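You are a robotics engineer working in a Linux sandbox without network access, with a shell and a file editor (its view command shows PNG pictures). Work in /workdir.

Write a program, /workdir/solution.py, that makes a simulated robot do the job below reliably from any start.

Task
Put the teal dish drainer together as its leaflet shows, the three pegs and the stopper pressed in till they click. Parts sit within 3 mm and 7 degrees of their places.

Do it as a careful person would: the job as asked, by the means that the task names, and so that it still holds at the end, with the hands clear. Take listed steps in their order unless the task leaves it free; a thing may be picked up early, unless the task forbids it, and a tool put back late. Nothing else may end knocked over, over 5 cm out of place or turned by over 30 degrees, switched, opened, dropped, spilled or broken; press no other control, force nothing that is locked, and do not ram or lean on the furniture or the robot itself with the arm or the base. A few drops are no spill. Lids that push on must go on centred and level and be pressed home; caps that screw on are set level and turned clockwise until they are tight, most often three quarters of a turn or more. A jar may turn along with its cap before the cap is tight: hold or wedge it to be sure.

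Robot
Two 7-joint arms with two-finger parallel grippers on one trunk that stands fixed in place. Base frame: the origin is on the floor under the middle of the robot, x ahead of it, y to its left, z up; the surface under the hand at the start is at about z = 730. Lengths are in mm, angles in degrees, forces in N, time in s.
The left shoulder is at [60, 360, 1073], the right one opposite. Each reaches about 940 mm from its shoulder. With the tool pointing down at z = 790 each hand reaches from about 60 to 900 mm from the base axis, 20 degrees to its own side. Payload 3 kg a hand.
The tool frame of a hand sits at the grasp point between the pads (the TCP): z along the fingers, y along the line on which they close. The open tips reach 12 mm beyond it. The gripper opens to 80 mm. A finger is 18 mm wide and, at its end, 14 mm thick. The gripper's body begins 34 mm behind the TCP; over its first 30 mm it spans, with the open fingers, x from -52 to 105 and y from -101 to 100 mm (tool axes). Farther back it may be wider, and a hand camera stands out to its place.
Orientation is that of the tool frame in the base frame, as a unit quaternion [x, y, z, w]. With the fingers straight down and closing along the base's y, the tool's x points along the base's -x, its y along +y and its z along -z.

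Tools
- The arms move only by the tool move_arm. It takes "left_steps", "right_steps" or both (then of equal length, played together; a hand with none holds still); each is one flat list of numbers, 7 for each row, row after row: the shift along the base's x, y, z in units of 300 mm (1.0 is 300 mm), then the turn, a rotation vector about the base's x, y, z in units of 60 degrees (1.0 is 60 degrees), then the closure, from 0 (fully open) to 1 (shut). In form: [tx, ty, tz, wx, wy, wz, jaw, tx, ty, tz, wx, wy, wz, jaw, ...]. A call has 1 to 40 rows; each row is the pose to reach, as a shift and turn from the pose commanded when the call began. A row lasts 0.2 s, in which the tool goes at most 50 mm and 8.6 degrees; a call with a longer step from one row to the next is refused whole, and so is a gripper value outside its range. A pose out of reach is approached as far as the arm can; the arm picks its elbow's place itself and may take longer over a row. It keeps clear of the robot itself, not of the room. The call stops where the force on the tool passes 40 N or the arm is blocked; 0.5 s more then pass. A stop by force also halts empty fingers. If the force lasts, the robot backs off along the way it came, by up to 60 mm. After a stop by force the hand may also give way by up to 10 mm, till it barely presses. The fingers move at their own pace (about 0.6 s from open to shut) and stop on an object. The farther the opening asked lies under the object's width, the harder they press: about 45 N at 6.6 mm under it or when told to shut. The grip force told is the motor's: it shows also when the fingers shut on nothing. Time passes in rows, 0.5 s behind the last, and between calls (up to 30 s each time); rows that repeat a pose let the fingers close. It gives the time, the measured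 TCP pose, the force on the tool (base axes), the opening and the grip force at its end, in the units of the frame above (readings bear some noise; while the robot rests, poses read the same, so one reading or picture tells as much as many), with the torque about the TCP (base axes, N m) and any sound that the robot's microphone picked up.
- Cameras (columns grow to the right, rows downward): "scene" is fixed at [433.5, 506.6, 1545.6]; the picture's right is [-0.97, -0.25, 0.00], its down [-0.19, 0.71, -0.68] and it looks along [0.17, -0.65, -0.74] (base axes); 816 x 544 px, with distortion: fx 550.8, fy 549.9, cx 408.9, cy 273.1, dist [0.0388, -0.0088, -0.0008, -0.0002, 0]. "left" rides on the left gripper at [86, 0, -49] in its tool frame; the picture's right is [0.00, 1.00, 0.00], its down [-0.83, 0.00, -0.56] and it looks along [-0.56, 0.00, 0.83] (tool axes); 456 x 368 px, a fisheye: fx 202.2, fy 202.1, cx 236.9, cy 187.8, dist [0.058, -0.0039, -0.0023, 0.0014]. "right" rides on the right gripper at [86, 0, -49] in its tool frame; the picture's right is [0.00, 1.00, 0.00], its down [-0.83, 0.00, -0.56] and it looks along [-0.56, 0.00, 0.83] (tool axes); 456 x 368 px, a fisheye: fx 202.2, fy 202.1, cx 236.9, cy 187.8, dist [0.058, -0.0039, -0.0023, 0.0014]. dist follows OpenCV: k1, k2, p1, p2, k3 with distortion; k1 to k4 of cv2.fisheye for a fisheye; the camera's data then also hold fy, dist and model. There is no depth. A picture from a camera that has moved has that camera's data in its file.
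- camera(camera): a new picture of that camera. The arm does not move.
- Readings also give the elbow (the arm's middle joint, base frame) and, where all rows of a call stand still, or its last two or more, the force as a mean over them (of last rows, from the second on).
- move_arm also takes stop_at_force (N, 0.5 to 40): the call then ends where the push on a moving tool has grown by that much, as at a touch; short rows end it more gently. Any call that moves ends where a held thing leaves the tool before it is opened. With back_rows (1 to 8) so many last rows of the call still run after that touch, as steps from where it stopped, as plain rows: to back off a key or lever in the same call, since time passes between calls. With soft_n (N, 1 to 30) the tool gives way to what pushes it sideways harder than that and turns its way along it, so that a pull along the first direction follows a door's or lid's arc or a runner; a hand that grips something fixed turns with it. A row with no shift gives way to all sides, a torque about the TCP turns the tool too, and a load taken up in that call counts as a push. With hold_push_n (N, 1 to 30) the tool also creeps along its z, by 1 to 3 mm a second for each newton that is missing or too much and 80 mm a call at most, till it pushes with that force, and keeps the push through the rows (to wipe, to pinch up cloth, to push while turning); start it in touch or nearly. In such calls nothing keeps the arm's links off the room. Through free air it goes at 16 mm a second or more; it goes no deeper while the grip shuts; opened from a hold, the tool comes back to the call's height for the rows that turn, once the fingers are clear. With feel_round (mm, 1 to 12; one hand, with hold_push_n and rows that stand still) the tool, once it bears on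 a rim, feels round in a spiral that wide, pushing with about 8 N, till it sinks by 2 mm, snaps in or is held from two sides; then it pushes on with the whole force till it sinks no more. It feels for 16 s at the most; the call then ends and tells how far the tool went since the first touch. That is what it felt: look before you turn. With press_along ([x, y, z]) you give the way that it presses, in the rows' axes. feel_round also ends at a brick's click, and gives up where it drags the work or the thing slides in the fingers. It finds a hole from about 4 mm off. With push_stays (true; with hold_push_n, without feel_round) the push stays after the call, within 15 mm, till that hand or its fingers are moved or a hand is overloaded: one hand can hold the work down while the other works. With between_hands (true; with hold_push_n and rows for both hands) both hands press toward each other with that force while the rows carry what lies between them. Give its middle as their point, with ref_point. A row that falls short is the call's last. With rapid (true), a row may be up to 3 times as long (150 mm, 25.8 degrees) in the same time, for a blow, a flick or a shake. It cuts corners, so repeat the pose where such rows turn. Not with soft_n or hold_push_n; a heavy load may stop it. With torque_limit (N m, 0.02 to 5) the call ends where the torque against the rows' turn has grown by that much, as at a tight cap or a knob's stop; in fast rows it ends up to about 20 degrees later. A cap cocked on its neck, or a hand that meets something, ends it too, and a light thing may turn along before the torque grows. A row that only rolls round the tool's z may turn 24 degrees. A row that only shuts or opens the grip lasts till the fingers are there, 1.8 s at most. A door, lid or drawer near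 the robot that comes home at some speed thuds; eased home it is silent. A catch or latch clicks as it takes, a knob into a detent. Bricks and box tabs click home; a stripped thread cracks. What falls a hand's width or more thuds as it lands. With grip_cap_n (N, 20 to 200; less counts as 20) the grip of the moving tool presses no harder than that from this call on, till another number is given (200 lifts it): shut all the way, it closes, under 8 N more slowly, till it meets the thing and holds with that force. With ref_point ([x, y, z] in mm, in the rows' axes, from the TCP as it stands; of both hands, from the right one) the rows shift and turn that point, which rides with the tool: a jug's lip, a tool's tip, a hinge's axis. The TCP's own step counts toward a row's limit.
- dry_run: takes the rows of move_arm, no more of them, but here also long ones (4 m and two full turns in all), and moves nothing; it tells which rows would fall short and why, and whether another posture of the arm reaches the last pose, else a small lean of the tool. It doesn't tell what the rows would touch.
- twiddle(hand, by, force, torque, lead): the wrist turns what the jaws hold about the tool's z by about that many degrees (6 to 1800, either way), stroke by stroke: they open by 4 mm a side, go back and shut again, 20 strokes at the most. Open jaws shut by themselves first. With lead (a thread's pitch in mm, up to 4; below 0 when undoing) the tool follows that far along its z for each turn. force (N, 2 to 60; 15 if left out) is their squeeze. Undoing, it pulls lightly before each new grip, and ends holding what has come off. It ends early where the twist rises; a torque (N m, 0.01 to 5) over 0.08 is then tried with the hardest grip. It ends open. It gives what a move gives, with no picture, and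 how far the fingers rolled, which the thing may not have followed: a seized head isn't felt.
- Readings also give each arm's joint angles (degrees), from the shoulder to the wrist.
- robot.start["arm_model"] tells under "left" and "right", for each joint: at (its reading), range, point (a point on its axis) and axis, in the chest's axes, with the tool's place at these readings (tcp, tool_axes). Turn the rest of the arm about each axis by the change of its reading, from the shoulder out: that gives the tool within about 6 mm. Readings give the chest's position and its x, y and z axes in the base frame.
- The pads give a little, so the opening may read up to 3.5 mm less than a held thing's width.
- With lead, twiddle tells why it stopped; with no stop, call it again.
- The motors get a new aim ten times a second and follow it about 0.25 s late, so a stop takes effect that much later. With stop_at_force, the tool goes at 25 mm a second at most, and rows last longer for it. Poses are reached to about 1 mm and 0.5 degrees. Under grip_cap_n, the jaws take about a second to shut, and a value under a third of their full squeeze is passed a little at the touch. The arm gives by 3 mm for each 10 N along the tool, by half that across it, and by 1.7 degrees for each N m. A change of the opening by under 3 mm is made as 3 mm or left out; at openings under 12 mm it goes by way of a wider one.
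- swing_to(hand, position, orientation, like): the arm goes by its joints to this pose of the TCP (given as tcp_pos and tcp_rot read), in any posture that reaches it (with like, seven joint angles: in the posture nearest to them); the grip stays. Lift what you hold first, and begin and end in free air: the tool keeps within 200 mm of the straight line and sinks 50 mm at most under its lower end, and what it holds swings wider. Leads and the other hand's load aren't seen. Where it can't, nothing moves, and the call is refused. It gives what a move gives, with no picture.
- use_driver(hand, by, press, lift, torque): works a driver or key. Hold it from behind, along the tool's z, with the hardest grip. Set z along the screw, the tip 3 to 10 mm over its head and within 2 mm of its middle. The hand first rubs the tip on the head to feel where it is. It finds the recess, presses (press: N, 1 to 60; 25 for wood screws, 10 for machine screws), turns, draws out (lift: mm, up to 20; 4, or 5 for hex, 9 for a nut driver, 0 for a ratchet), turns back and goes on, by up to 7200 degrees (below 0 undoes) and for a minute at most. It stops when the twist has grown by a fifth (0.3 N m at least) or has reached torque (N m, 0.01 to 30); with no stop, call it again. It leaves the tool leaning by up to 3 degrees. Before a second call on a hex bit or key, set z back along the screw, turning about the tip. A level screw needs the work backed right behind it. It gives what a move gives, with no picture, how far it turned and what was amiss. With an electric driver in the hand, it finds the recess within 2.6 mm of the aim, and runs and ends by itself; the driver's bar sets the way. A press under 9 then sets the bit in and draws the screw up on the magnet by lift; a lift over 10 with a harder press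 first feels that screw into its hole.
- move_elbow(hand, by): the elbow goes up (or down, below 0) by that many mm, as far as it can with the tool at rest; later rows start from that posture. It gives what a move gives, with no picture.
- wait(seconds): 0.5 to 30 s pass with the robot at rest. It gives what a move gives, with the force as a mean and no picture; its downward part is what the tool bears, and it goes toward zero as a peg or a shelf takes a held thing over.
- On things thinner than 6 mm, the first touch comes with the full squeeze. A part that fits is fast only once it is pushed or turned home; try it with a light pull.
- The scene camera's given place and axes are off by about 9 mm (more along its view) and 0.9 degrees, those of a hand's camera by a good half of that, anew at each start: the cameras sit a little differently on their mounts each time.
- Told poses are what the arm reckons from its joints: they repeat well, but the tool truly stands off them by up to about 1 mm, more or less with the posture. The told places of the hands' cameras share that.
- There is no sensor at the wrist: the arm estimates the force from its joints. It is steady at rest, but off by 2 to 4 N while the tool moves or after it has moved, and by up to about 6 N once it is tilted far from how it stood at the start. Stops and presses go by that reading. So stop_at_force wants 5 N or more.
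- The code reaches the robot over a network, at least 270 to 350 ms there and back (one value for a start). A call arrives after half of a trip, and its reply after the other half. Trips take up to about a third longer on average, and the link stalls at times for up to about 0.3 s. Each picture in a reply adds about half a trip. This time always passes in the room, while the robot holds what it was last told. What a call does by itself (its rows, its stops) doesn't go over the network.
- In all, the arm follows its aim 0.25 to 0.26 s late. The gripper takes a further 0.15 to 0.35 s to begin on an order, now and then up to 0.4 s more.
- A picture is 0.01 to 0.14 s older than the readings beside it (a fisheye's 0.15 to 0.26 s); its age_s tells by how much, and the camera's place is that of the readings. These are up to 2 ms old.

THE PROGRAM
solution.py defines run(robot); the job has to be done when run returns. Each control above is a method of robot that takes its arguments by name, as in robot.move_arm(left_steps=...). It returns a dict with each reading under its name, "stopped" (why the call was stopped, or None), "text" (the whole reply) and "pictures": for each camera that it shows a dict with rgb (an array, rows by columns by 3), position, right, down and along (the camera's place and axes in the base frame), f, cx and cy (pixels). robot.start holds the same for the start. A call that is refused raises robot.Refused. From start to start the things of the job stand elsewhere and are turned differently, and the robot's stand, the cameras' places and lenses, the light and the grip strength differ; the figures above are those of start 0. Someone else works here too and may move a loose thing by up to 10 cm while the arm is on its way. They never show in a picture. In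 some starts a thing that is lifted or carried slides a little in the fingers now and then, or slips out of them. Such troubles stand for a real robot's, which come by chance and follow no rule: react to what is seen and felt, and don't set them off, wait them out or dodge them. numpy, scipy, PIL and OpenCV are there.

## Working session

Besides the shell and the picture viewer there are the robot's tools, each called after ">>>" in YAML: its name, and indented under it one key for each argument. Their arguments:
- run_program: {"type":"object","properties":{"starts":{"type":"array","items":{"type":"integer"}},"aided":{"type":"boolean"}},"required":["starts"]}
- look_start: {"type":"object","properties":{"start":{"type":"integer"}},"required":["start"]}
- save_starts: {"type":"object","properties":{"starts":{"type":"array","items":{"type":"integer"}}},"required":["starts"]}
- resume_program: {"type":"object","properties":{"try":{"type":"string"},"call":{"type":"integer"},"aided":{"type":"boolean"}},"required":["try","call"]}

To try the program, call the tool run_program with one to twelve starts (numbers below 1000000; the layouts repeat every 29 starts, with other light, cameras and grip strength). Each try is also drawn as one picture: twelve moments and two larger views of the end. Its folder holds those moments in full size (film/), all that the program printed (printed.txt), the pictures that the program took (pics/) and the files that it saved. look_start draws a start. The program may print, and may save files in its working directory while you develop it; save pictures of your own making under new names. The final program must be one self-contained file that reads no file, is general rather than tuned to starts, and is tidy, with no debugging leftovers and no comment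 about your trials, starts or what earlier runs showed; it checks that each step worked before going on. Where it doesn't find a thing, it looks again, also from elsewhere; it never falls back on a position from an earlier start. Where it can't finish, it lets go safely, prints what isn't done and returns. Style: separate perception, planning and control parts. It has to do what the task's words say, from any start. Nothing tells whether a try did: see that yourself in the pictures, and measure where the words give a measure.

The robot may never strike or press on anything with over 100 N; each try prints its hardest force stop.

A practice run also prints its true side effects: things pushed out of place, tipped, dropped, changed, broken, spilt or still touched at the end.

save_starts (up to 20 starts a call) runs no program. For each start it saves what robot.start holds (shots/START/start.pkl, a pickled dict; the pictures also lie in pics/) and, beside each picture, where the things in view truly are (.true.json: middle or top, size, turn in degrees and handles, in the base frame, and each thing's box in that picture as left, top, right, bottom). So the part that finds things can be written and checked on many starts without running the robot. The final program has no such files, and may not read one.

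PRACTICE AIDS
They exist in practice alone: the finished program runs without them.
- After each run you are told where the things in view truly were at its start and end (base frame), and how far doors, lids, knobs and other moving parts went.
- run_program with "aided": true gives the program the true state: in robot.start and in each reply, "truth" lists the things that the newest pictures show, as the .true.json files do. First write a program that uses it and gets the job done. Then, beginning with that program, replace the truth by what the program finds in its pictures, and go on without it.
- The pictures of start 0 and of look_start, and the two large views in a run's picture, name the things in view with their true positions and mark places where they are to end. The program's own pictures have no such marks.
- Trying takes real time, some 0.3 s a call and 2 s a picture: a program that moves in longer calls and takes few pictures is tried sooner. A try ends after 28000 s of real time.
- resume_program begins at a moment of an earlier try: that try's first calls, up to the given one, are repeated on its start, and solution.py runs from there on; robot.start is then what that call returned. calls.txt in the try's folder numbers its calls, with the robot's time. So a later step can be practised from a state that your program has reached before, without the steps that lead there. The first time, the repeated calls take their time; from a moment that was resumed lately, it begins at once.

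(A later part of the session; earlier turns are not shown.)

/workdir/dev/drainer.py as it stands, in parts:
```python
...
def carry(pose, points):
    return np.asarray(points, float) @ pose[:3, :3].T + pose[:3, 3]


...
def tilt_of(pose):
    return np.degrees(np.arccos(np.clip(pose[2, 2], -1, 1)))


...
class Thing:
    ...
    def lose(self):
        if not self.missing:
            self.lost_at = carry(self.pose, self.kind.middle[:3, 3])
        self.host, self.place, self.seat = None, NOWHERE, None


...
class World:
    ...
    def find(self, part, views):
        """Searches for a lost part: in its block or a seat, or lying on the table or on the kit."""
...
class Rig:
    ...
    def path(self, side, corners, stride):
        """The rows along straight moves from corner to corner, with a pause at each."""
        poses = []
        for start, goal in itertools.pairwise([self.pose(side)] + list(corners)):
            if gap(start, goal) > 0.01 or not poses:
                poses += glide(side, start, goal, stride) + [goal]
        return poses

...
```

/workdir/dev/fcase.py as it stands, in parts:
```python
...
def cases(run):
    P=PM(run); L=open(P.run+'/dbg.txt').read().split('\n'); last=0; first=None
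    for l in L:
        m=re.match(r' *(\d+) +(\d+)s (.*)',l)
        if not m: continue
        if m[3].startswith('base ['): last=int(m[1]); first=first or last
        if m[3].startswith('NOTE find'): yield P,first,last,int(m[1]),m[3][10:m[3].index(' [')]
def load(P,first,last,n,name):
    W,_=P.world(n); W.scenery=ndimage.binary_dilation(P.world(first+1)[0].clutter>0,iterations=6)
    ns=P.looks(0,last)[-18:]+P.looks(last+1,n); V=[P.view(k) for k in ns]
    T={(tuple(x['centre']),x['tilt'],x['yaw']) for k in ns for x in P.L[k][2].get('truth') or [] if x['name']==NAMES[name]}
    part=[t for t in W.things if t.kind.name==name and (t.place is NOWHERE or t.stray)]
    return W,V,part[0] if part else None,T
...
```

```bash
cd /workdir && cat src/f_rig.py
```

```text
# ======================================================================================================
# Control: the arms, grippers and cameras
# ======================================================================================================

REST_JOINTS = (-5, -26, -5, 148, 0, 58, -8)
ROWS_PER_CALL = 22


class Trouble(Exception):
    """Something is not as it was expected to be."""


class Rig:
    """The robot, commanded in poses. Each move starts from the pose that the arm tells, so that what it
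    fell short by before is made good."""

    def __init__(self, robot):
        self.robot, self.readings = robot, robot.start
        self.openings = {side: self.width(side) for side in SIDES}
        self.clicked = False
        self.forget_mounts()

    def forget_mounts(self):
        self.mounts = {side: Estimate(np.eye(4), 6, 0.6) for side in SIDES}

    def pose(self, side):
        axes = Rotation.from_quat(self.readings[f"{side}_tcp_rot"]).as_matrix()
        return frame(self.readings[f"{side}_tcp_pos"], axes)

    def width(self, side):
        return self.readings[f"{side}_grip_width"]

    def spheres(self, side):
        return arm_spheres(side, self.pose(side))

    def listen(self, reply):
        """Keeps track of whether a catch has snapped shut, and has not popped open again."""
        heard = str(reply.get("heard"))
        self.clicked = (self.clicked or "snap" in heard) and "pop" not in heard

    def look(self, side):
        reply = self.robot.camera(camera=side)
        self.listen(reply)
        picture = reply["pictures"][side]
        hands = [(hand_shape(round(self.width(hand)), hand == side), self.pose(hand)) for hand in SIDES]
        return View(picture, self.mounts[side], hands)

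    def rows(self, side, poses):
        here, jaw = self.pose(side), np.clip(1 - self.openings[side] / 80, 0, 1)
        rows, turned = [], np.zeros(3)
        for pose in poses:
            short = rotation_between(here, pose)
            turned = min(short, short - 360 * unit(short), key=lambda way: np.linalg.norm(way - turned))
            rows += [*(pose - here)[:3, 3] / 300, *turned / 60, jaw]
        return {f"{side}_steps": [float(value) for value in rows]}

    def play(self, side, poses, **options):
        """Runs through the poses, one a row, as far as the arm keeps up. Tells why it was stopped, if it was."""
        for start in range(0, len(poses), ROWS_PER_CALL):
            catch_up = glide(side, self.pose(side), poses[start])[:-1]
            if len(catch_up) > 3:
                break
            rows = self.rows(side, catch_up + poses[start:start + ROWS_PER_CALL])
            self.readings = self.robot.move_arm(**rows, **options)
            self.listen(self.readings)
            if "left the tool" in str(self.readings["stopped"]):
                raise Trouble(f"a part slipped out of the {side} hand")
            if self.readings["stopped"]:
                return self.readings["stopped"]
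        return None

    def path(self, side, corners, stride):
        """The rows along straight moves from corner to corner, with a pause at each."""
        poses = []
        for start, goal in itertools.pairwise([self.pose(side)] + list(corners)):
            if gap(start, goal) > 0.01 or not poses:
                poses += glide(side, start, goal, stride) + [goal]
        return poses

    def move(self, side, corners, stride=42.0):
        """Moves through free air."""
        stopped = self.play(side, self.path(side, corners, stride))
        for _ in range(2):
            if not stopped and 2 < gap(self.pose(side), corners[-1]) < 25:
                stopped = self.play(side, self.path(side, corners[-1:], stride))
        if stopped or gap(self.pose(side), corners[-1]) > 6:
            raise Trouble(f"the {side} arm did not get through: {stopped or 'it fell short'}")

    def feel(self, side, goal, stride=5.0, force=7.0):
        """Moves slowly toward a pose. Tells whether the tool met something before it."""
        start = self.pose(side)
        above = at_height(goal, start[2, 3])
        if gap(above, start) < 3 and np.linalg.norm(rotation_between(start, above)) < 4:
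            start = above
        return bool(self.play(side, glide(side, start, goal, stride) + [goal], stop_at_force=force))

    def press(self, side, force, poses=None, **options):
        """Pushes straight down with a force, where the tool is or along some poses."""
        return self.play(side, poses or [self.pose(side)] * 8, hold_push_n=force, press_along=[0, 0, -1], **options)

    def jaws(self, side, opening):
        """Opens to a width, or shuts with full force at 0. A stop by force halts the fingers, so they try twice."""
        if opening != self.openings[side]:
            self.openings[side] = opening
            if self.play(side, [self.pose(side)] * 5):
                self.play(side, [self.pose(side)] * 5)

    def straighten(self, side):
        """Brings the elbow of a resting arm back on top; it wanders as the arm works."""
        if np.abs(np.subtract(self.readings[f"{side}_joint angles"], REST_JOINTS)).max() > 30:
            pose = rest_pose(side)
            self.readings = self.robot.swing_to(hand=side, position=pose[:3, 3].tolist(), like=list(REST_JOINTS),
                                                orientation=Rotation.from_matrix(pose[:3, :3]).as_quat().tolist())

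    def reaches(self, side, poses):
        """Asks the robot whether the arm could go through the poses."""
        picked = [poses[k] for k in np.unique(np.linspace(0, len(poses) - 1, 40).round().astype(int))]
        try:
            return "every row is in reach" in self.robot.dry_run(**self.rows(side, picked))["text"]
        except self.robot.Refused:
            return False
```

```bash
cd /workdir && cat src/g_job.py
```

```text
# ======================================================================================================
# Control: the job
# ======================================================================================================

OVERVIEW = ((520, 180, 970), (600, 400, 970), (770, 330, 960), (780, 70, 950))
AROUND_BASE = ((65, 10, 220), (0, 25, 260), (0, -20, 200), (-75, 10, 220), (-150, 0, 220))    # yaw, lean, distance
AROUND_SPOT = ((30, 10, 200), (-45, -15, 200), (-120, 0, 200))
SWING_HEIGHT = 940.0
HOVER = 12.0
ROUNDS = 12

# Where a part is tried, one after the other, if it does not go in: along and across the fingers, and its yaw.
PROBES = ((0, 0, 0), (0, 0, 0), (1.1, 0, 0), (-1.1, 0, 0), (0, 0.9, 0), (0, -0.9, 0), (1.5, 1.2, 0), (-1.5, -1.2, 0),
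          (-1.5, 1.2, 0), (1.5, -1.2, 0), (2.4, 0, 0), (-2.4, 0, 0), (0, 2, 0), (0, -2, 0))
SLOT_PROBES = ((0, 0, 0), (0, 0, 0), (0, 0.5, 0), (0, -0.5, 0), (0, 0, 0.8), (0, 0, -0.8), (0, 1, 0), (0, -1, 0),
               (0, 0.5, -1), (0, -0.5, 1), (0, -0.5, -1), (0, 0.5, 1), (0, 1.5, 0), (0, -1.5, 0))


@dataclass
class Load:
    """A part in a hand."""
    side: str
    part: Thing
    grip: np.ndarray                # the tool's pose in the part's frame, as last measured
    width: float = None
    first_grip: np.ndarray = None   # the same as it was taken
    stance: np.ndarray = None       # the part's pose when the fingers closed on it


class Assembly:
    """Builds the drainer."""

    def __init__(self, robot):
        self.rig, self.world, self.load = Rig(robot), World(), None

    # ---- Looking round

    def tour(self, stations):
        """Takes a picture at each of the poses that `stations` gives for a side, with one hand after the other."""
        views = []
        for side in SIDES:
            self.rig.jaws(side, 80)
            for pose in stations(side):
                if np.isfinite(strain(side, pose)):
                    self.rig.move(side, [pose])
                    views.append(self.rig.look(side))
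            self.rig.move(side, [rest_pose(side)])
            self.rig.straighten(side)
        return views

    def survey(self, round_number):
        """Looks at the whole table, from other places in each round, and finds out anew where everything is."""
        for side in SIDES:
            self.rest(side)
        aside = (0, -1, 1)[round_number % 3]
        views = self.tour(lambda side: [tool_pose((x - 30 * abs(aside), y * SIDES[side], z), 25 * aside)
                                        for x, y, z in OVERVIEW])
        guess = Chart(views).guesses(BASE.shape, BASE.cues, (0, 180), 1)[0]
        views += self.tour(lambda side: [lookout(guess[:3, 3], yaw * SIDES[side] + 15 * aside, lean, distance)
                                         for yaw, lean, distance in AROUND_BASE])
        if not self.world.things:
            pose, borne = calibrate(views, guess)
            DEBUG.append(("calibrate", np.round(borne, 2), pose))
            if min(borne, default=0) < BASE.sure:
                self.rig.forget_mounts()
                raise Trouble("the pictures of the base do not agree")
            self.world.stock(pose)
        self.world.update(views)
        for part in self.world.lost():
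            spots = self.world.spots(part.kind, self.world.chart_for(part.kind, views))
            if part.lost_at is not None and all(np.linalg.norm((spot - part.lost_at)[:2]) > 60 for spot in spots):
                spots.append(part.lost_at)
            self.world.find(part, views + [view for spot in spots for view in self.inspect(spot)])

    def inspect(self, spot):
        """Takes pictures of a spot from close by and from several sides."""
        rig, relief, views = self.rig, Relief(self.world), []
        for side in SIDES:
            for yaw, lean, distance in AROUND_SPOT:
                goal = lookout(spot, yaw * SIDES[side], lean, distance)
                corners = self.way(side, rig.pose(side), goal, 80, relief=relief)
                if self.feasible(side, corners):
                    rig.move(side, corners)
                    views.append(rig.look(side))
            self.rest(side)
        return views

    # ---- Moving about

    def way(self, side, start, goal, opening, load=None, relief=None):
        points = carry(inverse(load.grip), load.part.kind.shape.skin) if load else None
        relief = relief or Relief(self.world, [load.part] if load else ())
        return route(side, start, goal, relief, opening, self.rig.spheres(other(side)), points)

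    def feasible(self, side, corners):
        return bool(corners) and self.rig.reaches(side, self.rig.path(side, corners, 42))

    def travel(self, side, goal):
        """Takes a hand up and across to straight above a pose, clear of everything."""
        load = self.load if self.load and self.load.side == side else None
        corners = self.way(side, self.rig.pose(side), goal, self.rig.width(side), load)
        if corners is None:
            raise Trouble(f"the {side} hand has no free way")
        self.rig.move(side, corners[:-1], 30 if load else 42)

    def rest(self, side):
        """Takes a hand out of the way. An arm that gets stuck in its posture is swung there by its joints."""
        rig, here = self.rig, self.rig.pose(side)
        if gap(here, rest_pose(side)) > 5:
            high = at_height(here, max(here[2, 3], SWING_HEIGHT))
            corners = self.world.things and self.way(side, high, rest_pose(side), rig.width(side))
            stopped = rig.play(side, rig.path(side, corners or [high, rest_pose(side)], 42))
            if stopped or rig.pose(side)[2, 3] < SWING_HEIGHT - 20:
                raise Trouble(f"the {side} arm did not get out of the way: {stopped or 'it fell short'}")
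        rig.straighten(side)

    def approach(self, side, goal, part, short=0):
        """Moves slowly to a pose. Only its last `short` mm may be barred."""
        if gap(self.rig.pose(side), goal) > 1 and self.rig.feel(side, goal) and gap(self.rig.pose(side), goal) > short:
            raise Trouble(f"the {side} hand met something on its way to the {part.kind.name}")

    def come_over(self, side, part, tool, opening):
        """Brings a hand over a part, looks whether it and its neighbours are still there, and comes to just
        above the pose `tool` in its frame."""
        rig = self.rig
        rig.openings[side] = opening
        self.travel(side, at_height(part.pose @ tool, part.top + 50))
        self.approach(side, at_height(part.pose @ tool, part.top + 50), part)
        view = rig.look(side)
        if moved := self.world.moved(view) if self.world.track(part.root, [view]) else part:
            raise Trouble(f"the {moved.kind.name} is not where it was")
        self.approach(side, at_height(part.pose @ tool, part.top + 22), part)

    # ---- Taking

    def holds(self, load):
        return abs(self.rig.width(load.side) - load.width + 0.8) < 1.9

    def grasp(self, side, part, pose, width):
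        """Shuts the fingers on a part that is at a pose, and gives it as a load. They centre it between them."""
        rig, opening = self.rig, self.rig.openings[side]
        grip = inverse(pose) @ rig.pose(side)
        rig.jaws(side, 0)
        load = Load(side, part, grip, width, grip, pose)
        if not self.holds(load):
            rig.jaws(side, opening)
            raise Trouble(f"the fingers did not close on the {part.kind.name}")
        return load

    def take(self, side, part, grip, opening, width, swing=None):
        """Picks a part up. For a pinch, which has a swing, the fingertips go down to what the part lies on."""
        rig, swing, deeper = self.rig, np.eye(4) if swing is None else swing, 0 if swing is None else 2.5
        self.come_over(side, part, swing @ grip, opening)
        pose = part.pose @ swing
        self.approach(side, raised(pose @ grip, -deeper), part, 2 * deeper)
        across = (inverse(pose @ grip) @ rig.pose(side))[1, 3] * rig.pose(side)[:3, 1]
        self.load = self.grasp(side, part, frame(across) @ pose, width)
        part.lose()
        rig.move(side, [raised(rig.pose(side), 26)], 7)

    def pinch(self, way):
        self.take(way.side, way.part, way.grip, way.opening, way.width, way.swing)

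    def rescue(self, plan):
        """Picks a fallen part up and passes it to the other hand, which takes it by its top."""
        rig, transfer = self.rig, plan.transfer
        giver, taker, part = plan.pinch.side, transfer.side, transfer.part
        self.pinch(plan.pinch)
        self.travel(giver, plan.meeting @ plan.pinch.grip)
        rig.move(giver, [plan.meeting @ plan.pinch.grip])
        rig.openings[taker] = transfer.opening
        far, near = (transfer.grip @ shift(z=-back) for back in (2 * APPROACH, APPROACH))
        self.travel(taker, plan.meeting @ far)
        rig.move(taker, [plan.meeting @ far, plan.meeting @ near], 30)
        views, expected = [rig.look(side) for side in SIDES], rig.pose(giver) @ inverse(self.load.grip)
        (pose, borne), (_, otherwise) = (tumble(views, part.kind, guess, within=4, degrees=8)
                                         for guess in (expected, flipped(part.kind, expected)))
        DEBUG.append(("NOTE meet", (round(borne, 2), round(otherwise, 2)), inverse(plan.meeting) @ pose))
        if borne < max(SURE, otherwise - 0.05) or not self.holds(self.load):
            raise Trouble(f"the {part.kind.name} does not lie in the {giver} hand as it should")
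        rig.move(taker, [pose @ near], 15)
        self.approach(taker, pose @ transfer.grip, part)
        self.load = self.grasp(taker, part, rig.pose(taker) @ inverse(transfer.grip), part.kind.handling.width)
        self.load.stance = np.eye(4)
        rig.jaws(giver, min(80, plan.pinch.width + 10))
        rig.move(giver, [rig.pose(giver) @ shift(z=-2 * APPROACH)], 15)
        self.rest(giver)

    def drag(self, plan):
        """Slides a part under the fingertips."""
        rig, side, part = self.rig, plan.side, plan.part
        self.come_over(side, part, plan.footing @ plan.touch, plan.opening)
        start = part.pose @ plan.footing
        rig.feel(side, raised(start @ plan.touch, -5), 2, 5)
        rig.press(side, 8)
        if abs((rig.pose(side) - start @ plan.touch)[2, 3]) > (8 if part.stray else 3.5):
            raise Trouble(f"the fingertips did not land on the {part.kind.name}")
        way = slide(start, plan.goal, 7) + [plan.goal] * 2
        stopped = rig.press(side, 8, [footing @ plan.touch for footing in way])
        rig.move(side, [raised(rig.pose(side), 50)], 12)
        lag = turn("z", wrap(yaw_of(start) - yaw_of(plan.goal)) / 2)
        moves = [footing @ inverse(start) for footing in [start, plan.goal @ lag] + slide(start, plan.goal, 20)]
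        if stopped or not self.world.track(part, [rig.look(side)], within=14, moves=moves):
            raise Trouble(f"the {part.kind.name} did not follow the fingers")

    # ---- Setting down

    def post_observer(self):
        """Brings the free hand to where it sees the held part from the side. Tells whether it did."""
        load, side, relief = self.load, other(self.load.side), Relief(self.world)
        holder = self.rig.pose(load.side)
        self.rig.openings[side] = 80
        for goal in viewpoints(side, load.part.kind, holder @ inverse(load.grip), holder, self.world, relief)[:8]:
            corners = self.way(side, self.rig.pose(side), goal, 80, relief=relief)
            if self.feasible(side, corners):
                self.rig.move(side, corners)
                return True
        return False

    def measure(self, host, observed):
        """Measures the held part and what it is to go into, in the same pictures."""
        load, world, rig = self.load, self.world, self.rig
        if not self.holds(load):
            raise Trouble(f"the {load.part.kind.name} slipped out of the fingers")
        tool = rig.pose(load.side)
        views = [rig.look(side) for side in (load.side, other(load.side))[:1 + observed]]
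        held = [(load.part.kind.shape, tool @ inverse(load.grip))]
        if not world.track(host.root, views, held):
            raise Trouble(f"the {host.root.kind.name} is not where it was")
        load.grip = world.register(host, load.part, load.first_grip, tool, views)

    def set_in(self, host, goal, entry, clicks=False):
        """Brings the held part to its place `goal` in a host, and feels it in. A part that is to click stops
        a little short of it."""
        load, rig = self.load, self.rig
        side, kind = load.side, load.part.kind
        descent = [(entry + 7, 4, 7), (entry + 2.5, 3, 7), (max(entry - 9, -2), 1.6, 6)]    # height, stride, force
        if entry > 7:
            descent.append((-2, 2 if entry < 25 else 4, 8))

        def tool_at(height, probe=(0, 0, 0)):
            tool = raised(host.pose @ goal @ turn("z", probe[2]), height) @ load.grip
            across = unit(tool[:3, 1] * [1, 1, 0])
            return frame(probe[0] * np.cross(across, UP) + probe[1] * across) @ tool

        def height_left():
            return rig.pose(side)[2, 3] - tool_at(0)[2, 3]

        self.travel(side, tool_at(entry + HOVER))
        if rig.feel(side, tool_at(entry + HOVER)):
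            rig.move(side, [raised(rig.pose(side), HOVER)], 7)
        observed, rig.clicked, barred = self.post_observer(), False, 0
        for probe in SLOT_PROBES if kind is PARTITION else PROBES:
            self.measure(host, observed)
            for height, stride, force in descent:
                if rig.feel(side, tool_at(height, probe), stride, force):
                    break
            DEBUG.append(("touch", (round(height_left(), 1), (rig.pose(side) - tool_at(0, probe))[:2, 3].round(1)), np.eye(4)))
            if height_left() < max(entry - (0.8 if clicks else 2.5), 3):
                rig.press(side, 10)
                DEBUG.append(("touch", ("p", round(height_left(), 1)), np.eye(4)))
                if rig.clicked or height_left() < 3.3:
                    return
            barred += height_left() > entry + 4
            rig.move(side, [raised(rig.pose(side), max(HOVER, entry + HOVER - height_left()))], 7)
            if barred > 1:
                raise Trouble(f"something is in the way of the {kind.name}")
        raise Trouble(f"the {kind.name} does not go in")

    def let_go(self, host, place):
        load, rig = self.load, self.rig
        rig.press(load.side, 2)
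        rig.jaws(load.side, min(80, load.width + load.part.kind.handling.release))
        load.part.host, load.part.place, self.load = host, place, None
        rig.move(load.side, [at_height(rig.pose(load.side), load.part.top + above) for above in (20, 65)], 12)

    def set_down(self, suits=None):
        """Sets the held part on a free spot of the table; on one that suits, if there is such a test and spot."""
        load, rig = self.load, self.rig
        spots = list(itertools.islice(free_spots(self.world, load.side, load.part, load.grip, load.stance), 40))
        for pose in itertools.chain(filter(suits, spots) if suits else (), spots):
            if self.feasible(load.side, self.way(load.side, rig.pose(load.side), pose @ load.grip, load.width, load)):
                self.travel(load.side, pose @ load.grip)
                rig.feel(load.side, raised(pose @ load.grip, -3), 4)
                return self.let_go(None, pose)
        raise Trouble(f"there is no place to put the {load.part.kind.name} down")

    def put_away(self):
        """Puts what a hand still holds back into its block, or else on the table."""
        load = self.load
        if not load or not self.holds(load):
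            self.load = None
            return
        self.rest(other(load.side))
        if load.part.home and tilt_of(load.grip @ DOWN) < 45:
            block, place = load.part.home
            try:
                self.set_in(block, place, block.kind.height - place[2, 3])
                return self.let_go(block, place)
            except Trouble as trouble:
                print(f"The {load.part.kind.name} does not go back: {trouble}.")
                self.rest(other(load.side))
        self.set_down()

    def press_home(self, part):
        """Presses a part that stands in its seat with the shut fingertips, till it clicks."""
        rig = self.rig
        for side, touch in thumbs(self.world, part)[:10]:
            if self.feasible(side, self.way(side, rig.pose(side), part.pose @ touch, 0)):
                break
        else:
            raise Trouble(f"no hand can press the {part.kind.name}")
        self.come_over(side, part, touch, 0)
        rig.feel(side, raised(part.pose @ touch, -3), 1.6, 6)
        height, rig.clicked = (rig.pose(side) - part.pose @ touch)[2, 3], False
        for force in (12, 22, 30, 30) if -2 < height < 5.5 else ():
            if not rig.clicked:
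                rig.press(side, force, soft_n=2)
        DEBUG.append((f"NOTE thumb {height:.1f} {rig.clicked}", "", np.eye(4)))
        rig.move(side, [raised(rig.pose(side), 40)], 8)
        part.clicked = rig.clicked
        if not part.clicked:
            part.lose()
            raise Trouble(f"the {part.kind.name} did not click")

    # ---- The steps

    def choose_transfer(self, parts, host, seat):
        """The best of the transfers that the arm can carry out from where it is."""
        for transfer in itertools.islice(transfers(self.world, parts, host, seat), 25):
            side, part = transfer.side, transfer.part
            taking, setting = part.pose @ transfer.grip, host.pose @ transfer.goal @ transfer.grip
            there = self.way(side, self.rig.pose(side), taking, transfer.opening)
            back = there and self.way(side, taking, setting, part.kind.handling.width, Load(side, part, transfer.grip))
            if back and self.feasible(side, there + back):
                return transfer
        return None

    def can_pinch(self, pinch, then=()):
        taking = pinch.part.pose @ pinch.swing @ pinch.grip
        there = self.way(pinch.side, self.rig.pose(pinch.side), taking, pinch.opening)
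        return bool(there) and self.feasible(pinch.side, there + [there[-2], *then])

    def choose_rescue(self, ways, host, seat):
        """The first of the rescues that both arms can carry out from where they are."""
        relief = Relief(self.world)
        for plan in itertools.islice(rescues(self.world, ways, host, seat), 40):
            transfer, giving, taking = plan.transfer, plan.meeting @ plan.pinch.grip, plan.meeting @ plan.transfer.grip
            coming = route(transfer.side, self.rig.pose(transfer.side), taking @ shift(z=-2 * APPROACH), relief,
                           transfer.opening, arm_spheres(plan.pinch.side, giving))
            setting = raised(host.pose @ transfer.goal @ transfer.grip, 100)
            if coming and self.can_pinch(plan.pinch, [giving]):
                if self.feasible(transfer.side, coming + [taking, setting]):
                    return plan
        return None

    def move_into_the_open(self, ways, host, seat):
        """Picks a part up in one of the ways, and sets it down where it can be taken for its seat.
        Tells whether it did."""
        pinch = next(filter(self.can_pinch, ways[:15]), None)
        if pinch:
            DEBUG.append(("plan", ("RELOCATE", pinch.side, round(pinch.cost, 1)), pinch.grip))
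            self.pinch(pinch)
            self.set_down(lambda pose: can_be_brought(self.world, Thing(pinch.part.kind, pose), host, seat))
            self.rest(pinch.side)
        return bool(pinch)

    def bring_nearer(self, parts):
        """Slides one of the parts to where it is easier to take. Tells whether it did."""
        for plan in drags(self.world, parts)[:10]:
            start = plan.part.pose @ plan.footing
            there = self.way(plan.side, self.rig.pose(plan.side), start @ plan.touch, plan.opening)
            if there and self.feasible(plan.side, there + [plan.goal @ plan.touch]):
                DEBUG.append(("plan", ("DRAG", plan.side, round(plan.cost, 1), plan.opening, plan.goal[:2, 3].round()), plan.touch))
                self.drag(plan)
                self.rest(plan.side)
                return True
        return False

    def fetch(self, parts, host, seat):
        """Gets one of the parts into a hand, if need be after moving it. Gives the place in the host to which
        that hand can bring it, or None if no hand gets at any of them."""
        kind, loose = parts[0].kind, [part for part in parts if part.host is None]
        transfer = self.choose_transfer(parts, host, seat)
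        for _ in range(6):
            if transfer and (transfer.cost < AWKWARD or kind is not RAIL) or not loose:
                break
            ways = pinches(self.world, loose[0]) if not transfer and (kind is not RAIL or loose[0].stray) else []
            if plan := self.choose_rescue(ways, host, seat):
                DEBUG.append(("plan", ("RESCUE", plan.pinch.side, round(plan.pinch.cost, 1), plan.pinch.opening), plan.pinch.grip))
                self.rescue(plan)
                return plan.transfer.goal
            if not (self.move_into_the_open(ways, host, seat) or self.bring_nearer(loose)):
                break
            transfer = self.choose_transfer(parts, host, seat)
        if transfer:
            DEBUG.append(("plan", (kind.name, transfer.side, round(transfer.cost, 1)), transfer.grip))
            self.take(transfer.side, transfer.part, transfer.grip, transfer.opening, kind.handling.width)
        return transfer and transfer.goal

    def put_in(self, parts, host, seat):
        """Brings one of the parts into a seat, one that has strayed if possible, and looks whether it stays
        there. Gives that part."""
        for some in [[part] for part in parts if part.stray] + [[part for part in parts if not part.stray]]:
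            if some and (goal := self.fetch(some, host, seat)) is not None:
                break
        else:
            raise Trouble(f"no hand can get at the {parts[0].kind.name}")
        rig = self.rig
        side, part, handling = self.load.side, self.load.part, self.load.part.kind.handling
        self.set_in(host, goal, handling.entry, handling.clicks)
        if handling.clicks and not rig.clicked:
            rig.press(side, 20)
        self.let_go(host, goal)
        views, part.clicked = [rig.look(side)], rig.clicked
        self.rest(other(side))
        self.rest(side)
        if not self.world.track(host.root, views) or not (self.world.confirm(part, views) or part.clicked):
            part.lose()
            raise Trouble(f"the {part.kind.name} does not seem to sit in its place")
        return part

    def build_in(self, kind, host, seat):
        """Does one step."""
        parts = [part for part in self.world.all(kind) if part.seat is None and not part.missing]
        if not parts:
            raise Trouble(f"no {kind.name} is to be seen")
        part = next((part for part in parts if sits(kind, inverse(host.pose) @ part.pose, seat)), None)
        if part:
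            part.host, part.place = host, level_under(inverse(host.pose) @ part.pose, seat[2, 3])
        else:
            part = self.put_in(parts, host, seat)
        if kind.handling.clicks and not part.clicked:
            self.press_home(part)
        part.seat = seat
        for side in SIDES:
            self.rest(side)

    def run(self):
        """Works in rounds: a survey, then the steps that it shows to be open, till they are done or something
        goes wrong. The job is done when a survey shows none."""
        for round_number in range(ROUNDS):
            try:
                self.put_away()
                self.survey(round_number)
                if not self.world.open_steps():
                    print("The drainer is together.")
                    return
                while steps := self.world.open_steps():
                    self.build_in(*steps[0])
            except (Trouble, self.rig.robot.Refused) as trouble:
                print(f"Looking again, as {trouble}.")
        self.give_up()

    def give_up(self):
        try:
            self.put_away()
            for side in SIDES:
                self.rest(side)
        except (Trouble, self.rig.robot.Refused) as trouble:
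            print(f"The hands are not clear, as {trouble}.")
        steps = self.world.open_steps() if self.world.things else STEPS
        print("Not built in:", ", ".join(kind.name for kind, _, _ in steps) or "nothing, but the last check is open")


def run(robot):
    Assembly(robot).run()
```

```bash
cd /workdir && cat dev/harness.py dev/sol_dev.py dev/fcase.py build.py py; ls runs | tail -30; du -sh runs; df -h /workdir | tail -1
```

```text
"""dev wrapper: records all replies (for offline replay) and prints DEBUG entries to dbg.txt"""
import sys,pickle,traceback,time,glob,resource; sys.path.insert(0,'/workdir/dev')
import numpy as np, cv2, drainer
cv2.setNumThreads(1)
np.set_printoptions(precision=1,suppress=True,linewidth=200)
class Log(list):
    def __init__(s,out): s.out=out; s.n=0; s.t=0
    def append(s,e):
        p=e[2]; r=np.degrees(cv2.Rodrigues(p[:3,:3].copy())[0].ravel())
        if e[0] in('plan','held'): r=np.degrees(cv2.Rodrigues((p@drainer.DOWN)[:3,:3].copy())[0].ravel())
        s.say(f'{e[0]} {e[1]} '+('' if e[0]=='touch' else f'{p[:3,3]} {r}'))
    def say(s,t): print(f'{s.n:4} {s.t:5.0f}s {t}'.replace('np.float64','').replace('np.int64',''),file=s.out,flush=True)
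class Rec:
    def __init__(s,robot,log): s.r=robot; s.start=robot.start; s.Refused=robot.Refused; s.f=open('rec.pkl','wb'); s.log=log; pickle.dump(('start',{},dict(robot.start,pictures=None)),s.f)
    def __getattr__(s,name):
        def call(**kw):
            s.log.n+=1; snapshot(s.log.n)
            try: o=getattr(s.r,name)(**kw)
            except s.Refused as e: pickle.dump((name,kw,str(e)),s.f); s.log.say(f'REFUSED {name} {e}'); raise
            k=dict(o); k['pictures']={c:dict(p,rgb=cv2.imencode('.png',p['rgb'])[1]) for c,p in (o.get('pictures') or {}).items()}
            pickle.dump((name,kw,k),s.f); s.f.flush(); note(s.log,name,kw,o); return o
        return call
def note(log,name,kw,o):
    log.t=o.get('time_s',log.t)
    if o.get('heard'): log.say('heard '+str(o['heard']))
    if o.get('stopped') and 'as much as was asked' not in o['stopped']: log.say('STOP '+o['stopped'][:150])
    if name=='dry_run' and 'every row is in' not in o['text']: log.say('DRY '+o['text'][:200])
ASM=[]; SN=[]
def snapshot(n):
    if not ASM: return
    A=ASM[0]; W=A.world; T=W.things; l=A.load
    if not SN: SN.extend([open('snap.pkl','wb'),None])
    c=W.clutter.astype(np.uint16); same=SN[1] is not None and (c==SN[1]).all(); SN[1]=c
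    pickle.dump(dict(n=n,things=[(t.kind.name,t.place,T.index(t.host) if t.host else None,t.seat) for t in T],clutter=None if same else c,
        mounts={h:m.pose for h,m in A.rig.mounts.items()},load=l and (l.side,T.index(l.part),l.grip)),SN[0]); SN[0].flush()
def droppers(log,plan):
    """plan: {(kind name, nth take of that kind): share of the carry at which the jaws open}"""
    import collections; D=drainer; count=collections.Counter(); take=D.Assembly.take; travel=D.Assembly.travel; armed=[]
    def take2(s,side,part,*a,**k):
        take(s,side,part,*a,**k); count[part.kind.name]+=1; armed[:]=[plan[key] for key in [(part.kind.name,count[part.kind.name])] if key in plan]
    def travel2(s,side,goal):
        if not(armed and s.load and s.load.side==side): return travel(s,side,goal)
        share=armed.pop(); rig=s.rig; c=s.way(side,rig.pose(side),goal,rig.width(side),s.load); rig.move(side,c[:1],30); P=rig.path(side,c[1:-1],30); n=max(1,round(share*len(P)))
        if n>2: rig.play(side,P[:n-2])
        rig.openings[side]=min(80,rig.width(side)+12); rig.play(side,(P[max(0,n-2):n]+[P[n-1]]*4)); rig.jaws(side,0)
        log.say(f'NOTE DROPPED {s.load.part.kind.name} at {rig.pose(side)[:3,3]}'); raise D.Trouble('it was dropped for a test')
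    D.Assembly.take=take2; D.Assembly.travel=travel2
def run(robot):
    import os,json
    init=drainer.Assembly.__init__
    def init2(s,r): init(s,r); ASM.append(s)
    drainer.Assembly.__init__=init2
    log=drainer.DEBUG=Log(open('dbg.txt','w'))
    P=eval(open('/workdir/dev/drops.txt').read()).get(int(os.getcwd().split('start')[-1]))
    if P: droppers(log,P)
    def pr(*a): print(f'{log.n} {log.t:.0f}s',*a); log.say('PRINT '+' '.join(map(str,a)))
    drainer.print=pr
    try: drainer.run(Rec(robot,log))
    except Exception: log.say(traceback.format_exc()); print(traceback.format_exc()[-500:])
    log.say(f'cpu {time.process_time():.0f} mem {resource.getrusage(0).ru_maxrss//1024}')
class Done(BaseException): pass
def records(run):
    f=open(run+'/rec.pkl','rb')
    while True:
        try: yield pickle.load(f)
        except EOFError: return
class Replay:
    class Refused(Exception): pass
    def __init__(s,run,log,until=1e9): s.L=list(records(run)); s.start=s.L[0][2]; s.log=log; s.until=until
    def __getattr__(s,name):
        def call(**kw):
            s.log.n+=1
            if s.log.n>=len(s.L) or s.log.n>s.until: raise Done()
            n,k,o=s.L[s.log.n]
            if n!=name: print('DIVERGED',s.log.n,n,name); raise Done()
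            if isinstance(o,str): raise s.Refused(o)
            o=dict(o,pictures={c:dict(p,rgb=cv2.imdecode(p['rgb'],1)) for c,p in o['pictures'].items()}); note(s.log,name,kw,o); return o
        return call
def replay(run,until=1e9,out=sys.stdout):
    log=drainer.DEBUG=Log(out); A=drainer.Assembly(Replay(run,log,until))
    try: A.run()
    except Done: pass
    return A
import os, sys
os.environ['OMP_NUM_THREADS'] = os.environ['OPENBLAS_NUM_THREADS'] = '1'
sys.path.insert(0, '/workdir/dev')
from harness import run
"""cases for World.find: every recorded call of find with its views, world and truth"""
from t_find import *
def cases(run):
    P=PM(run); L=open(P.run+'/dbg.txt').read().split('\n'); last=0; first=None
    for l in L:
        m=re.match(r' *(\d+) +(\d+)s (.*)',l)
        if not m: continue
        if m[3].startswith('base ['): last=int(m[1]); first=first or last
        if m[3].startswith('NOTE find'): yield P,first,last,int(m[1]),m[3][10:m[3].index(' [')]
def load(P,first,last,n,name):
    W,_=P.world(n); W.scenery=ndimage.binary_dilation(P.world(first+1)[0].clutter>0,iterations=6)
    ns=P.looks(0,last)[-18:]+P.looks(last+1,n); V=[P.view(k) for k in ns]
    T={(tuple(x['centre']),x['tilt'],x['yaw']) for k in ns for x in P.L[k][2].get('truth') or [] if x['name']==NAMES[name]}
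    part=[t for t in W.things if t.kind.name==name and (t.place is NOWHERE or t.stray)]
    return W,V,part[0] if part else None,T
def case(run,n):
    return load(*[c for c in cases(run) if c[3]==n][0])
import glob,sys,re
txt=''.join(open(f).read() for f in sorted(glob.glob('/workdir/src/*.py')))
open('/workdir/dev/drainer.py','w').write(txt.rstrip()+'\n')
clean=re.sub(r'\n\n\nDEBUG = \[\]\n','\n',txt); clean=re.sub(r'(?m)^ *DEBUG\.append.*\n','',clean).rstrip()+'\n'
assert 'DEBUG' not in clean; compile(clean,'solution','exec'); open('/workdir/dev/clean.py','w').write(clean)
if 'final' in sys.argv: open('/workdir/solution.py','w').write(clean)
#!/bin/bash
cd /workdir; PYTHONPATH=/workdir/dev:$PYTHONPATH exec python3 "$@"
024_start169
024_start171
024_start172
025_start176
025_start179
025_start181
025_start183
025_start184
025_start192
025_start195
025_start198
025_start199
026_start206
026_start209
026_start214
026_start215
026_start216
026_start217
026_start220
026_start222
026_start223
027_start215
027_start217
027_start220
027_start233
027_start236
027_start240
027_start245
027_start248
027_start254
5.7G	runs
/dev/vda        252G  7.3G   74G   9% /
```

```bash
cd /workdir && cat dev/summ.py dev/t_find2.py; ls dev
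```

```text
import sys,re,glob
for d in sorted(glob.glob(f'/workdir/runs/{sys.argv[1]}_start*')):
    if len(sys.argv)>2 and d.split('start')[1] not in sys.argv[2:]: continue
    out=''; A=None; L=open(d+'/dbg.txt').read().split('\n')
    for l in L:
        m=re.match(r' *(\d+) +(\d+)s (.*)',l)
        if not m: continue
        n,t,r=m.groups()
        if r.startswith('plan'):
            k=re.findall(r"'(.*?)', '(.*?)', \(?([-\d.]+)",r)[0]; out+=f' |{n} {k[0][:3]} {k[1][0]}{k[2]}'
        elif r.startswith('touch'): out+=(' p' if "'p'" in r else ' t')+re.findall(r'-?\d+\.\d*',r)[0]
        elif r.startswith('dheld'):
            A=(A or [])+[r]
            if len(A)==3:
                v=[float(x.split()[1])-d for x,d in zip(A,(0,.05,.25))]; k=v.index(max(v))
                if k: out+=f' SLID{k}@{n}({v[0]},'+re.sub(' +',' ',A[k][6:A[k].index(']')+1])+')'
                elif v[0]<.55 and 'sto' not in out[-30:]: out+=f' weak{v[0]}'
                A=None
        elif r.startswith('placed'):
            v=[float(x) for x in re.findall(r'-?\d+\.\d*',r)]
            if v[0]<.6 or max(map(abs,v[1:3]))>1.5 or abs(v[3])>2 or max(map(abs,v[4:]))>2: out+=' '+re.sub(' +',' ',r)
        elif r.startswith('track'):
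            s=float(re.findall(r'\d\.\d+',r)[0]); v=[float(x) for x in re.findall(r'-?\d+\.\d*',r)][1:]
            if s<.55 or max(map(abs,v[:2]))>2: out+=f' @{n}'+re.sub(' +',' ',r[5:r.index(']')+1])
        elif r.startswith(('PRINT','STOP','REFUSED','Traceback','cpu','NOTE')): out+=f' @{n} '+r[:90]
        elif r.startswith('heard') and 'snap' not in r: out+=f' @{n} '+r
    print(d.split('/')[-1],out,'\n')
"""only World.find, on recorded surveys: RUN:call ..."""
from t_find import *
for arg in sys.argv[1:]:
    run,b0=arg.split(':'); P=PM(run); S=surveys(P); a,b=[s for s in S if s[1]==int(b0)][0]
    W,V,lost=redo(P,a,b,S[0][1]); drainer.DEBUG=D=[]
    f=f'worlds/f{run[:3]}_{run[-3:]}_{b}.pkl'
    import os
    if os.path.exists(f): sc=W.scenery; W2=load_world(f); lost=[W2.things[W.things.index(t)] for t in lost]; W=W2; W.scenery=sc
    for t in lost: t.lose()
    t=lost[0]; t0=time.time(); W.find(t,V)
    T={(tuple(x['centre']),x['tilt']) for n in P.looks(a+1,b) for x in P.L[n][2].get('truth') or [] if x['name']==NAMES[t.kind.name]}
    c=carry(t.pose,(0,0,t.kind.height/2)); tr=min(T,key=lambda e:np.linalg.norm(c-e[0]),default=None)
    print(arg[-7:],t.kind.name,'MISSING' if t.missing else c.round(),round(tilt_of(t.pose)),'true',tr,f'{time.time()-t0:.0f}s',' '.join(f'{c[1]}:{c[2]}' for e in D if e[0]=='cands' for c in e[1]).replace('0.','.'),flush=True)
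    W.measure_clutter(V); dump_world(W,f)
__pycache__
calls.py
cam.py
clean.py
crop.py
drainer.py
drainer_old.py
drops.txt
drops_024.txt
drops_027.txt
ex.py
fcase.py
fitdev.py
gbase.py
harness.py
inhand.py
mkworlds.py
parfit.py
ph.py
pm.py
probes.py
sheet.py
slips.py
sol_dev.py
summ.py
t_conf.py
t_fall.py
t_find.py
t_find2.py
t_held.py
t_obs.py
t_plan.py
t_reg.py
t_reg2.py
t_resc.py
t_world.py
tools.py
top.py
tr.py
v_fall.py
v_spots.py
v_world.py
verdict.py
zoom.py
```

```bash
cd /workdir && cat dev/t_find.py dev/tools.py | head -80; cat > dev/t_all.py <<'EOF'
"""World.find on every recorded case: [runs...]"""
from fcase import *
import glob,os
runs=[os.path.basename(r) for p in sys.argv[2:] for r in sorted(glob.glob(f'/workdir/runs/{p}*'))]
kinds=sys.argv[1].split(',')
for run in runs:
    if not os.path.exists(f'/workdir/runs/{run}/snap.pkl'): continue
    seen=set()
    for c in cases(run):
        if kinds!=['all'] and c[4] not in kinds: continue
        W,V,t,T=load(*c)
        key=(c[4],frozenset(T))
        if t is None or key in seen: continue
        seen.add(key); drainer.DEBUG=D=[]; t.lose(); t0=time.time(); W.find(t,V)
        mid=carry(t.pose,(0,0,t.kind.height/2)); tr=min(T,key=lambda e:np.linalg.norm(mid-e[0]),default=None)
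        b=[e[1] for e in D if e[0].startswith('NOTE find')][0]
        print(run[:3],run[-3:],c[3],c[4][:4],len(V),'MISSING' if t.missing else f'{mid.round()} {tilt_of(t.pose):.0f}','true',tr and (tr[0],tr[1]),b,f'{time.time()-t0:.0f}s',flush=True)
EOF
for r in runs/02[3-7]*; do n=$(grep -c "NOTE find" $r/dbg.txt 2>/dev/null); [ -n "$n" ] && [ "$n" != 0 ] && echo -n "$(basename $r):$(grep 'NOTE find' $r/dbg.txt | awk '{print substr($5,1,3)}' | sort | uniq -c | awk '{printf "%s%s ",$2,$1}') "; done
```

```text
"""t_find.py RUN... : redo every survey that followed a drop, and compare with the truth"""
from pm import *
import re,copy
NAMES={'stopper':'drain stopper','rail':'bamboo rail','divider':'plate divider','peg':'glass peg','brush pot':'brush pot','cutlery cup':'cutlery cup','partition':'cup partition'}
class Q(list):
    pass
def surveys(P):
    L=open(P.run+'/dbg.txt').read().split('\n'); out=[]; last=0
    for l in L:
        m=re.match(r' *(\d+) +(\d+)s (.*)',l)
        if m and m[3].startswith('PRINT'): last=int(m[1])
        if m and m[3].startswith('base ['): out.append((last,int(m[1])))
    return out
def redo(P,a,b,first):
    W,_=P.world(b); W.scenery=ndimage.binary_dilation(P.world(first+1)[0].clutter>0,iterations=6)
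    V=[P.view(n) for n in P.looks(a+1,b)][-18:]; lost=[t for t in W.things if t.place is NOWHERE or t.stray]
    return W,V,lost
if __name__=='__main__':
  for arg in sys.argv[1:]:
    run,*sel=arg.split(':'); P=PM(run); S=surveys(P); drainer.DEBUG=D=[]
    for a,b in S[1:]:
        if sel and str(b) not in sel: continue
        W,V,lost=redo(P,a,b,S[0][1])
        if not lost: continue
        t0=time.time(); del D[:]; W.update(V); o=f'{run[-3:]}:{b} '
        for t in lost:
            T={(tuple(x['centre']),x['tilt']) for n in P.looks(a+1,b) for x in P.L[n][2].get('truth') or [] if x['name']==NAMES[t.kind.name]}
            c=carry(t.pose,(0,0,t.kind.height/2)); tr=min(T,key=lambda e:np.linalg.norm(c-e[0]),default=None)
            o+=f"{t.kind.name} {'MISSING' if t.missing else c.round()} tilt {tilt_of(t.pose):.0f} true {tr} "
        o+=str([(e[1][0],*e[2][:2,3].round()) for e in D if e[0]=='embed'])+str([sorted(e[1])[::-1][:5] for e in D if 'find' in e[0]])
        print(o.replace('np.float64','').replace('.0,',',').replace('.0)',')').replace('0.','.'),f'{time.time()-t0:.0f}s',flush=True); dump_world(W,f'worlds/f{run[:3]}_{run[-3:]}_{b}.pkl')
import sys,pickle,time; sys.path.insert(0,'/workdir/dev')
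from drainer import *
np.set_printoptions(precision=2,suppress=True,linewidth=160)
def toolpose(st,h): return frame(st[h+'_tcp_pos'],Rotation.from_quat(st[h+'_tcp_rot']).as_matrix())
def survey(run):
    L=pickle.load(open(run+'/log.pkl','rb')); M={h:Estimate(np.eye(4),5,.6) for h in('left','right')}; V=[]; th={}
    for l in L:
        for t in l['truth'] or []: th[(t['name'],tuple(t['centre']))]=t
        if l['cam']=='scene': continue
        h=l['cam']; v=View(l['pic'],M[h],[(hand_shape(round(l["state"][h+"_grip_width"]),True),toolpose(l['state'],h))]); v.tag=l['tag']; v.side=h; V.append(v)
    return V,M,list(th.values())
def tpose(t): return level(t['centre'][0],t['centre'][1],t['foot_top_z'][0],t['yaw'])
def show(view,sightings=(),sc=3,crop=True,pad=30):
    im=view.picture['rgb'][:,:,::-1].astype(float); im=(255*(im/np.percentile(im,99.8)).clip(0,1)**.8).astype(np.uint8)
    im=cv2.resize(im,None,fx=sc,fy=sc,interpolation=cv2.INTER_CUBIC); Q=[]
    for s in sightings:
        s.select()
        if not len(s.points): continue
        s.match(2.5); q=(s.project()[0]+.5)*sc-.5; Q.append(q)
        for u,w,o in zip(q,s.weights,s.offsets): cv2.circle(im,(int(u[0]*8),int(u[1]*8)),8,(0,255,0) if w>.1 and abs(o)<.8 else (0,0,255),-1,cv2.LINE_AA,3)
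    if crop and Q:
        q=np.vstack(Q); a=np.maximum(q.min(0)-pad,0).astype(int); b=(q.max(0)+pad).astype(int); im=im[a[1]:b[1],a[0]:b[0]]
    return im[::-1,::-1].copy()
def tile(ims,W=1600):
    rows=[];cur=[];x=0
    for im in ims:
        if x+im.shape[1]>W and cur: rows.append(cur);cur=[];x=0
        cur.append(im[:,:W]);x+=im.shape[1]
    rows.append(cur); out=[]
    for r in rows:
        h=max(i.shape[0] for i in r); o=np.zeros((h,W,3),np.uint8); x=0
        for i in r: o[:i.shape[0],x:x+i.shape[1]]=i; x+=i.shape[1]
        out.append(o)
    return np.vstack(out)
def calibrated(run):
    V,M,T=survey(run)
    tb=[t for t in T if t['name']=='drainer base'][0]
    B=Estimate(tpose(tb),(20,20,2),(.05,.05,10))
    fit([Sighting(v,BASE_OUTLINE,B,hand_margin=8) for v in V],(20,12,8,4),'teal')
    for v in V: v.slack=Estimate(np.eye(4),.3,.05)
    fit([Sighting(v,BASE.shape,B) for v in V],(3,2,1.5,1.5))
    for v in V: v.slack=Estimate(v.slack.pose)
    for h in M: M[h].spread[:]=1e-7; M[h].moved[:]=0
    return V,M,T,B
def ortho(v,pose,xs,ys,z,res=.25):
    X=np.arange(xs[0],xs[1],res);Y=np.arange(ys[1],ys[0],-res)
    P=np.dstack([*np.meshgrid(X,Y),np.full((len(Y),len(X)),z)])
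    im=look_up(v.picture['rgb'].astype(np.float32),v.project(carry(pose,P)),cv2.INTER_CUBIC)
    return (255*(im/np.percentile(im,99.8)).clip(0,1)**.8).astype(np.uint8)[:,:,::-1].copy()
023_start116:div2  023_start117:rai9  023_start120:div1 par2  023_start121:sto9  023_start125:div7 sto1  023_start132:peg8  023_start134:bru8 div1  023_start138:peg9  024_start150:cut1 rai5 sto9  024_start154:div1 sto1  024_start161:par7  024_start163:peg9  024_start167:bru1 div2  024_start168:par2  024_start169:peg7 rai1 sto1  024_start171:div2  024_start172:bru1 sto1  025_start195:par6  027_start215:div1  027_start233:cut2 peg1  027_start236:sto5  027_start240:par10 rai1  027_start245:peg1  027_start248:div15  027_start254:par3 peg3  
```

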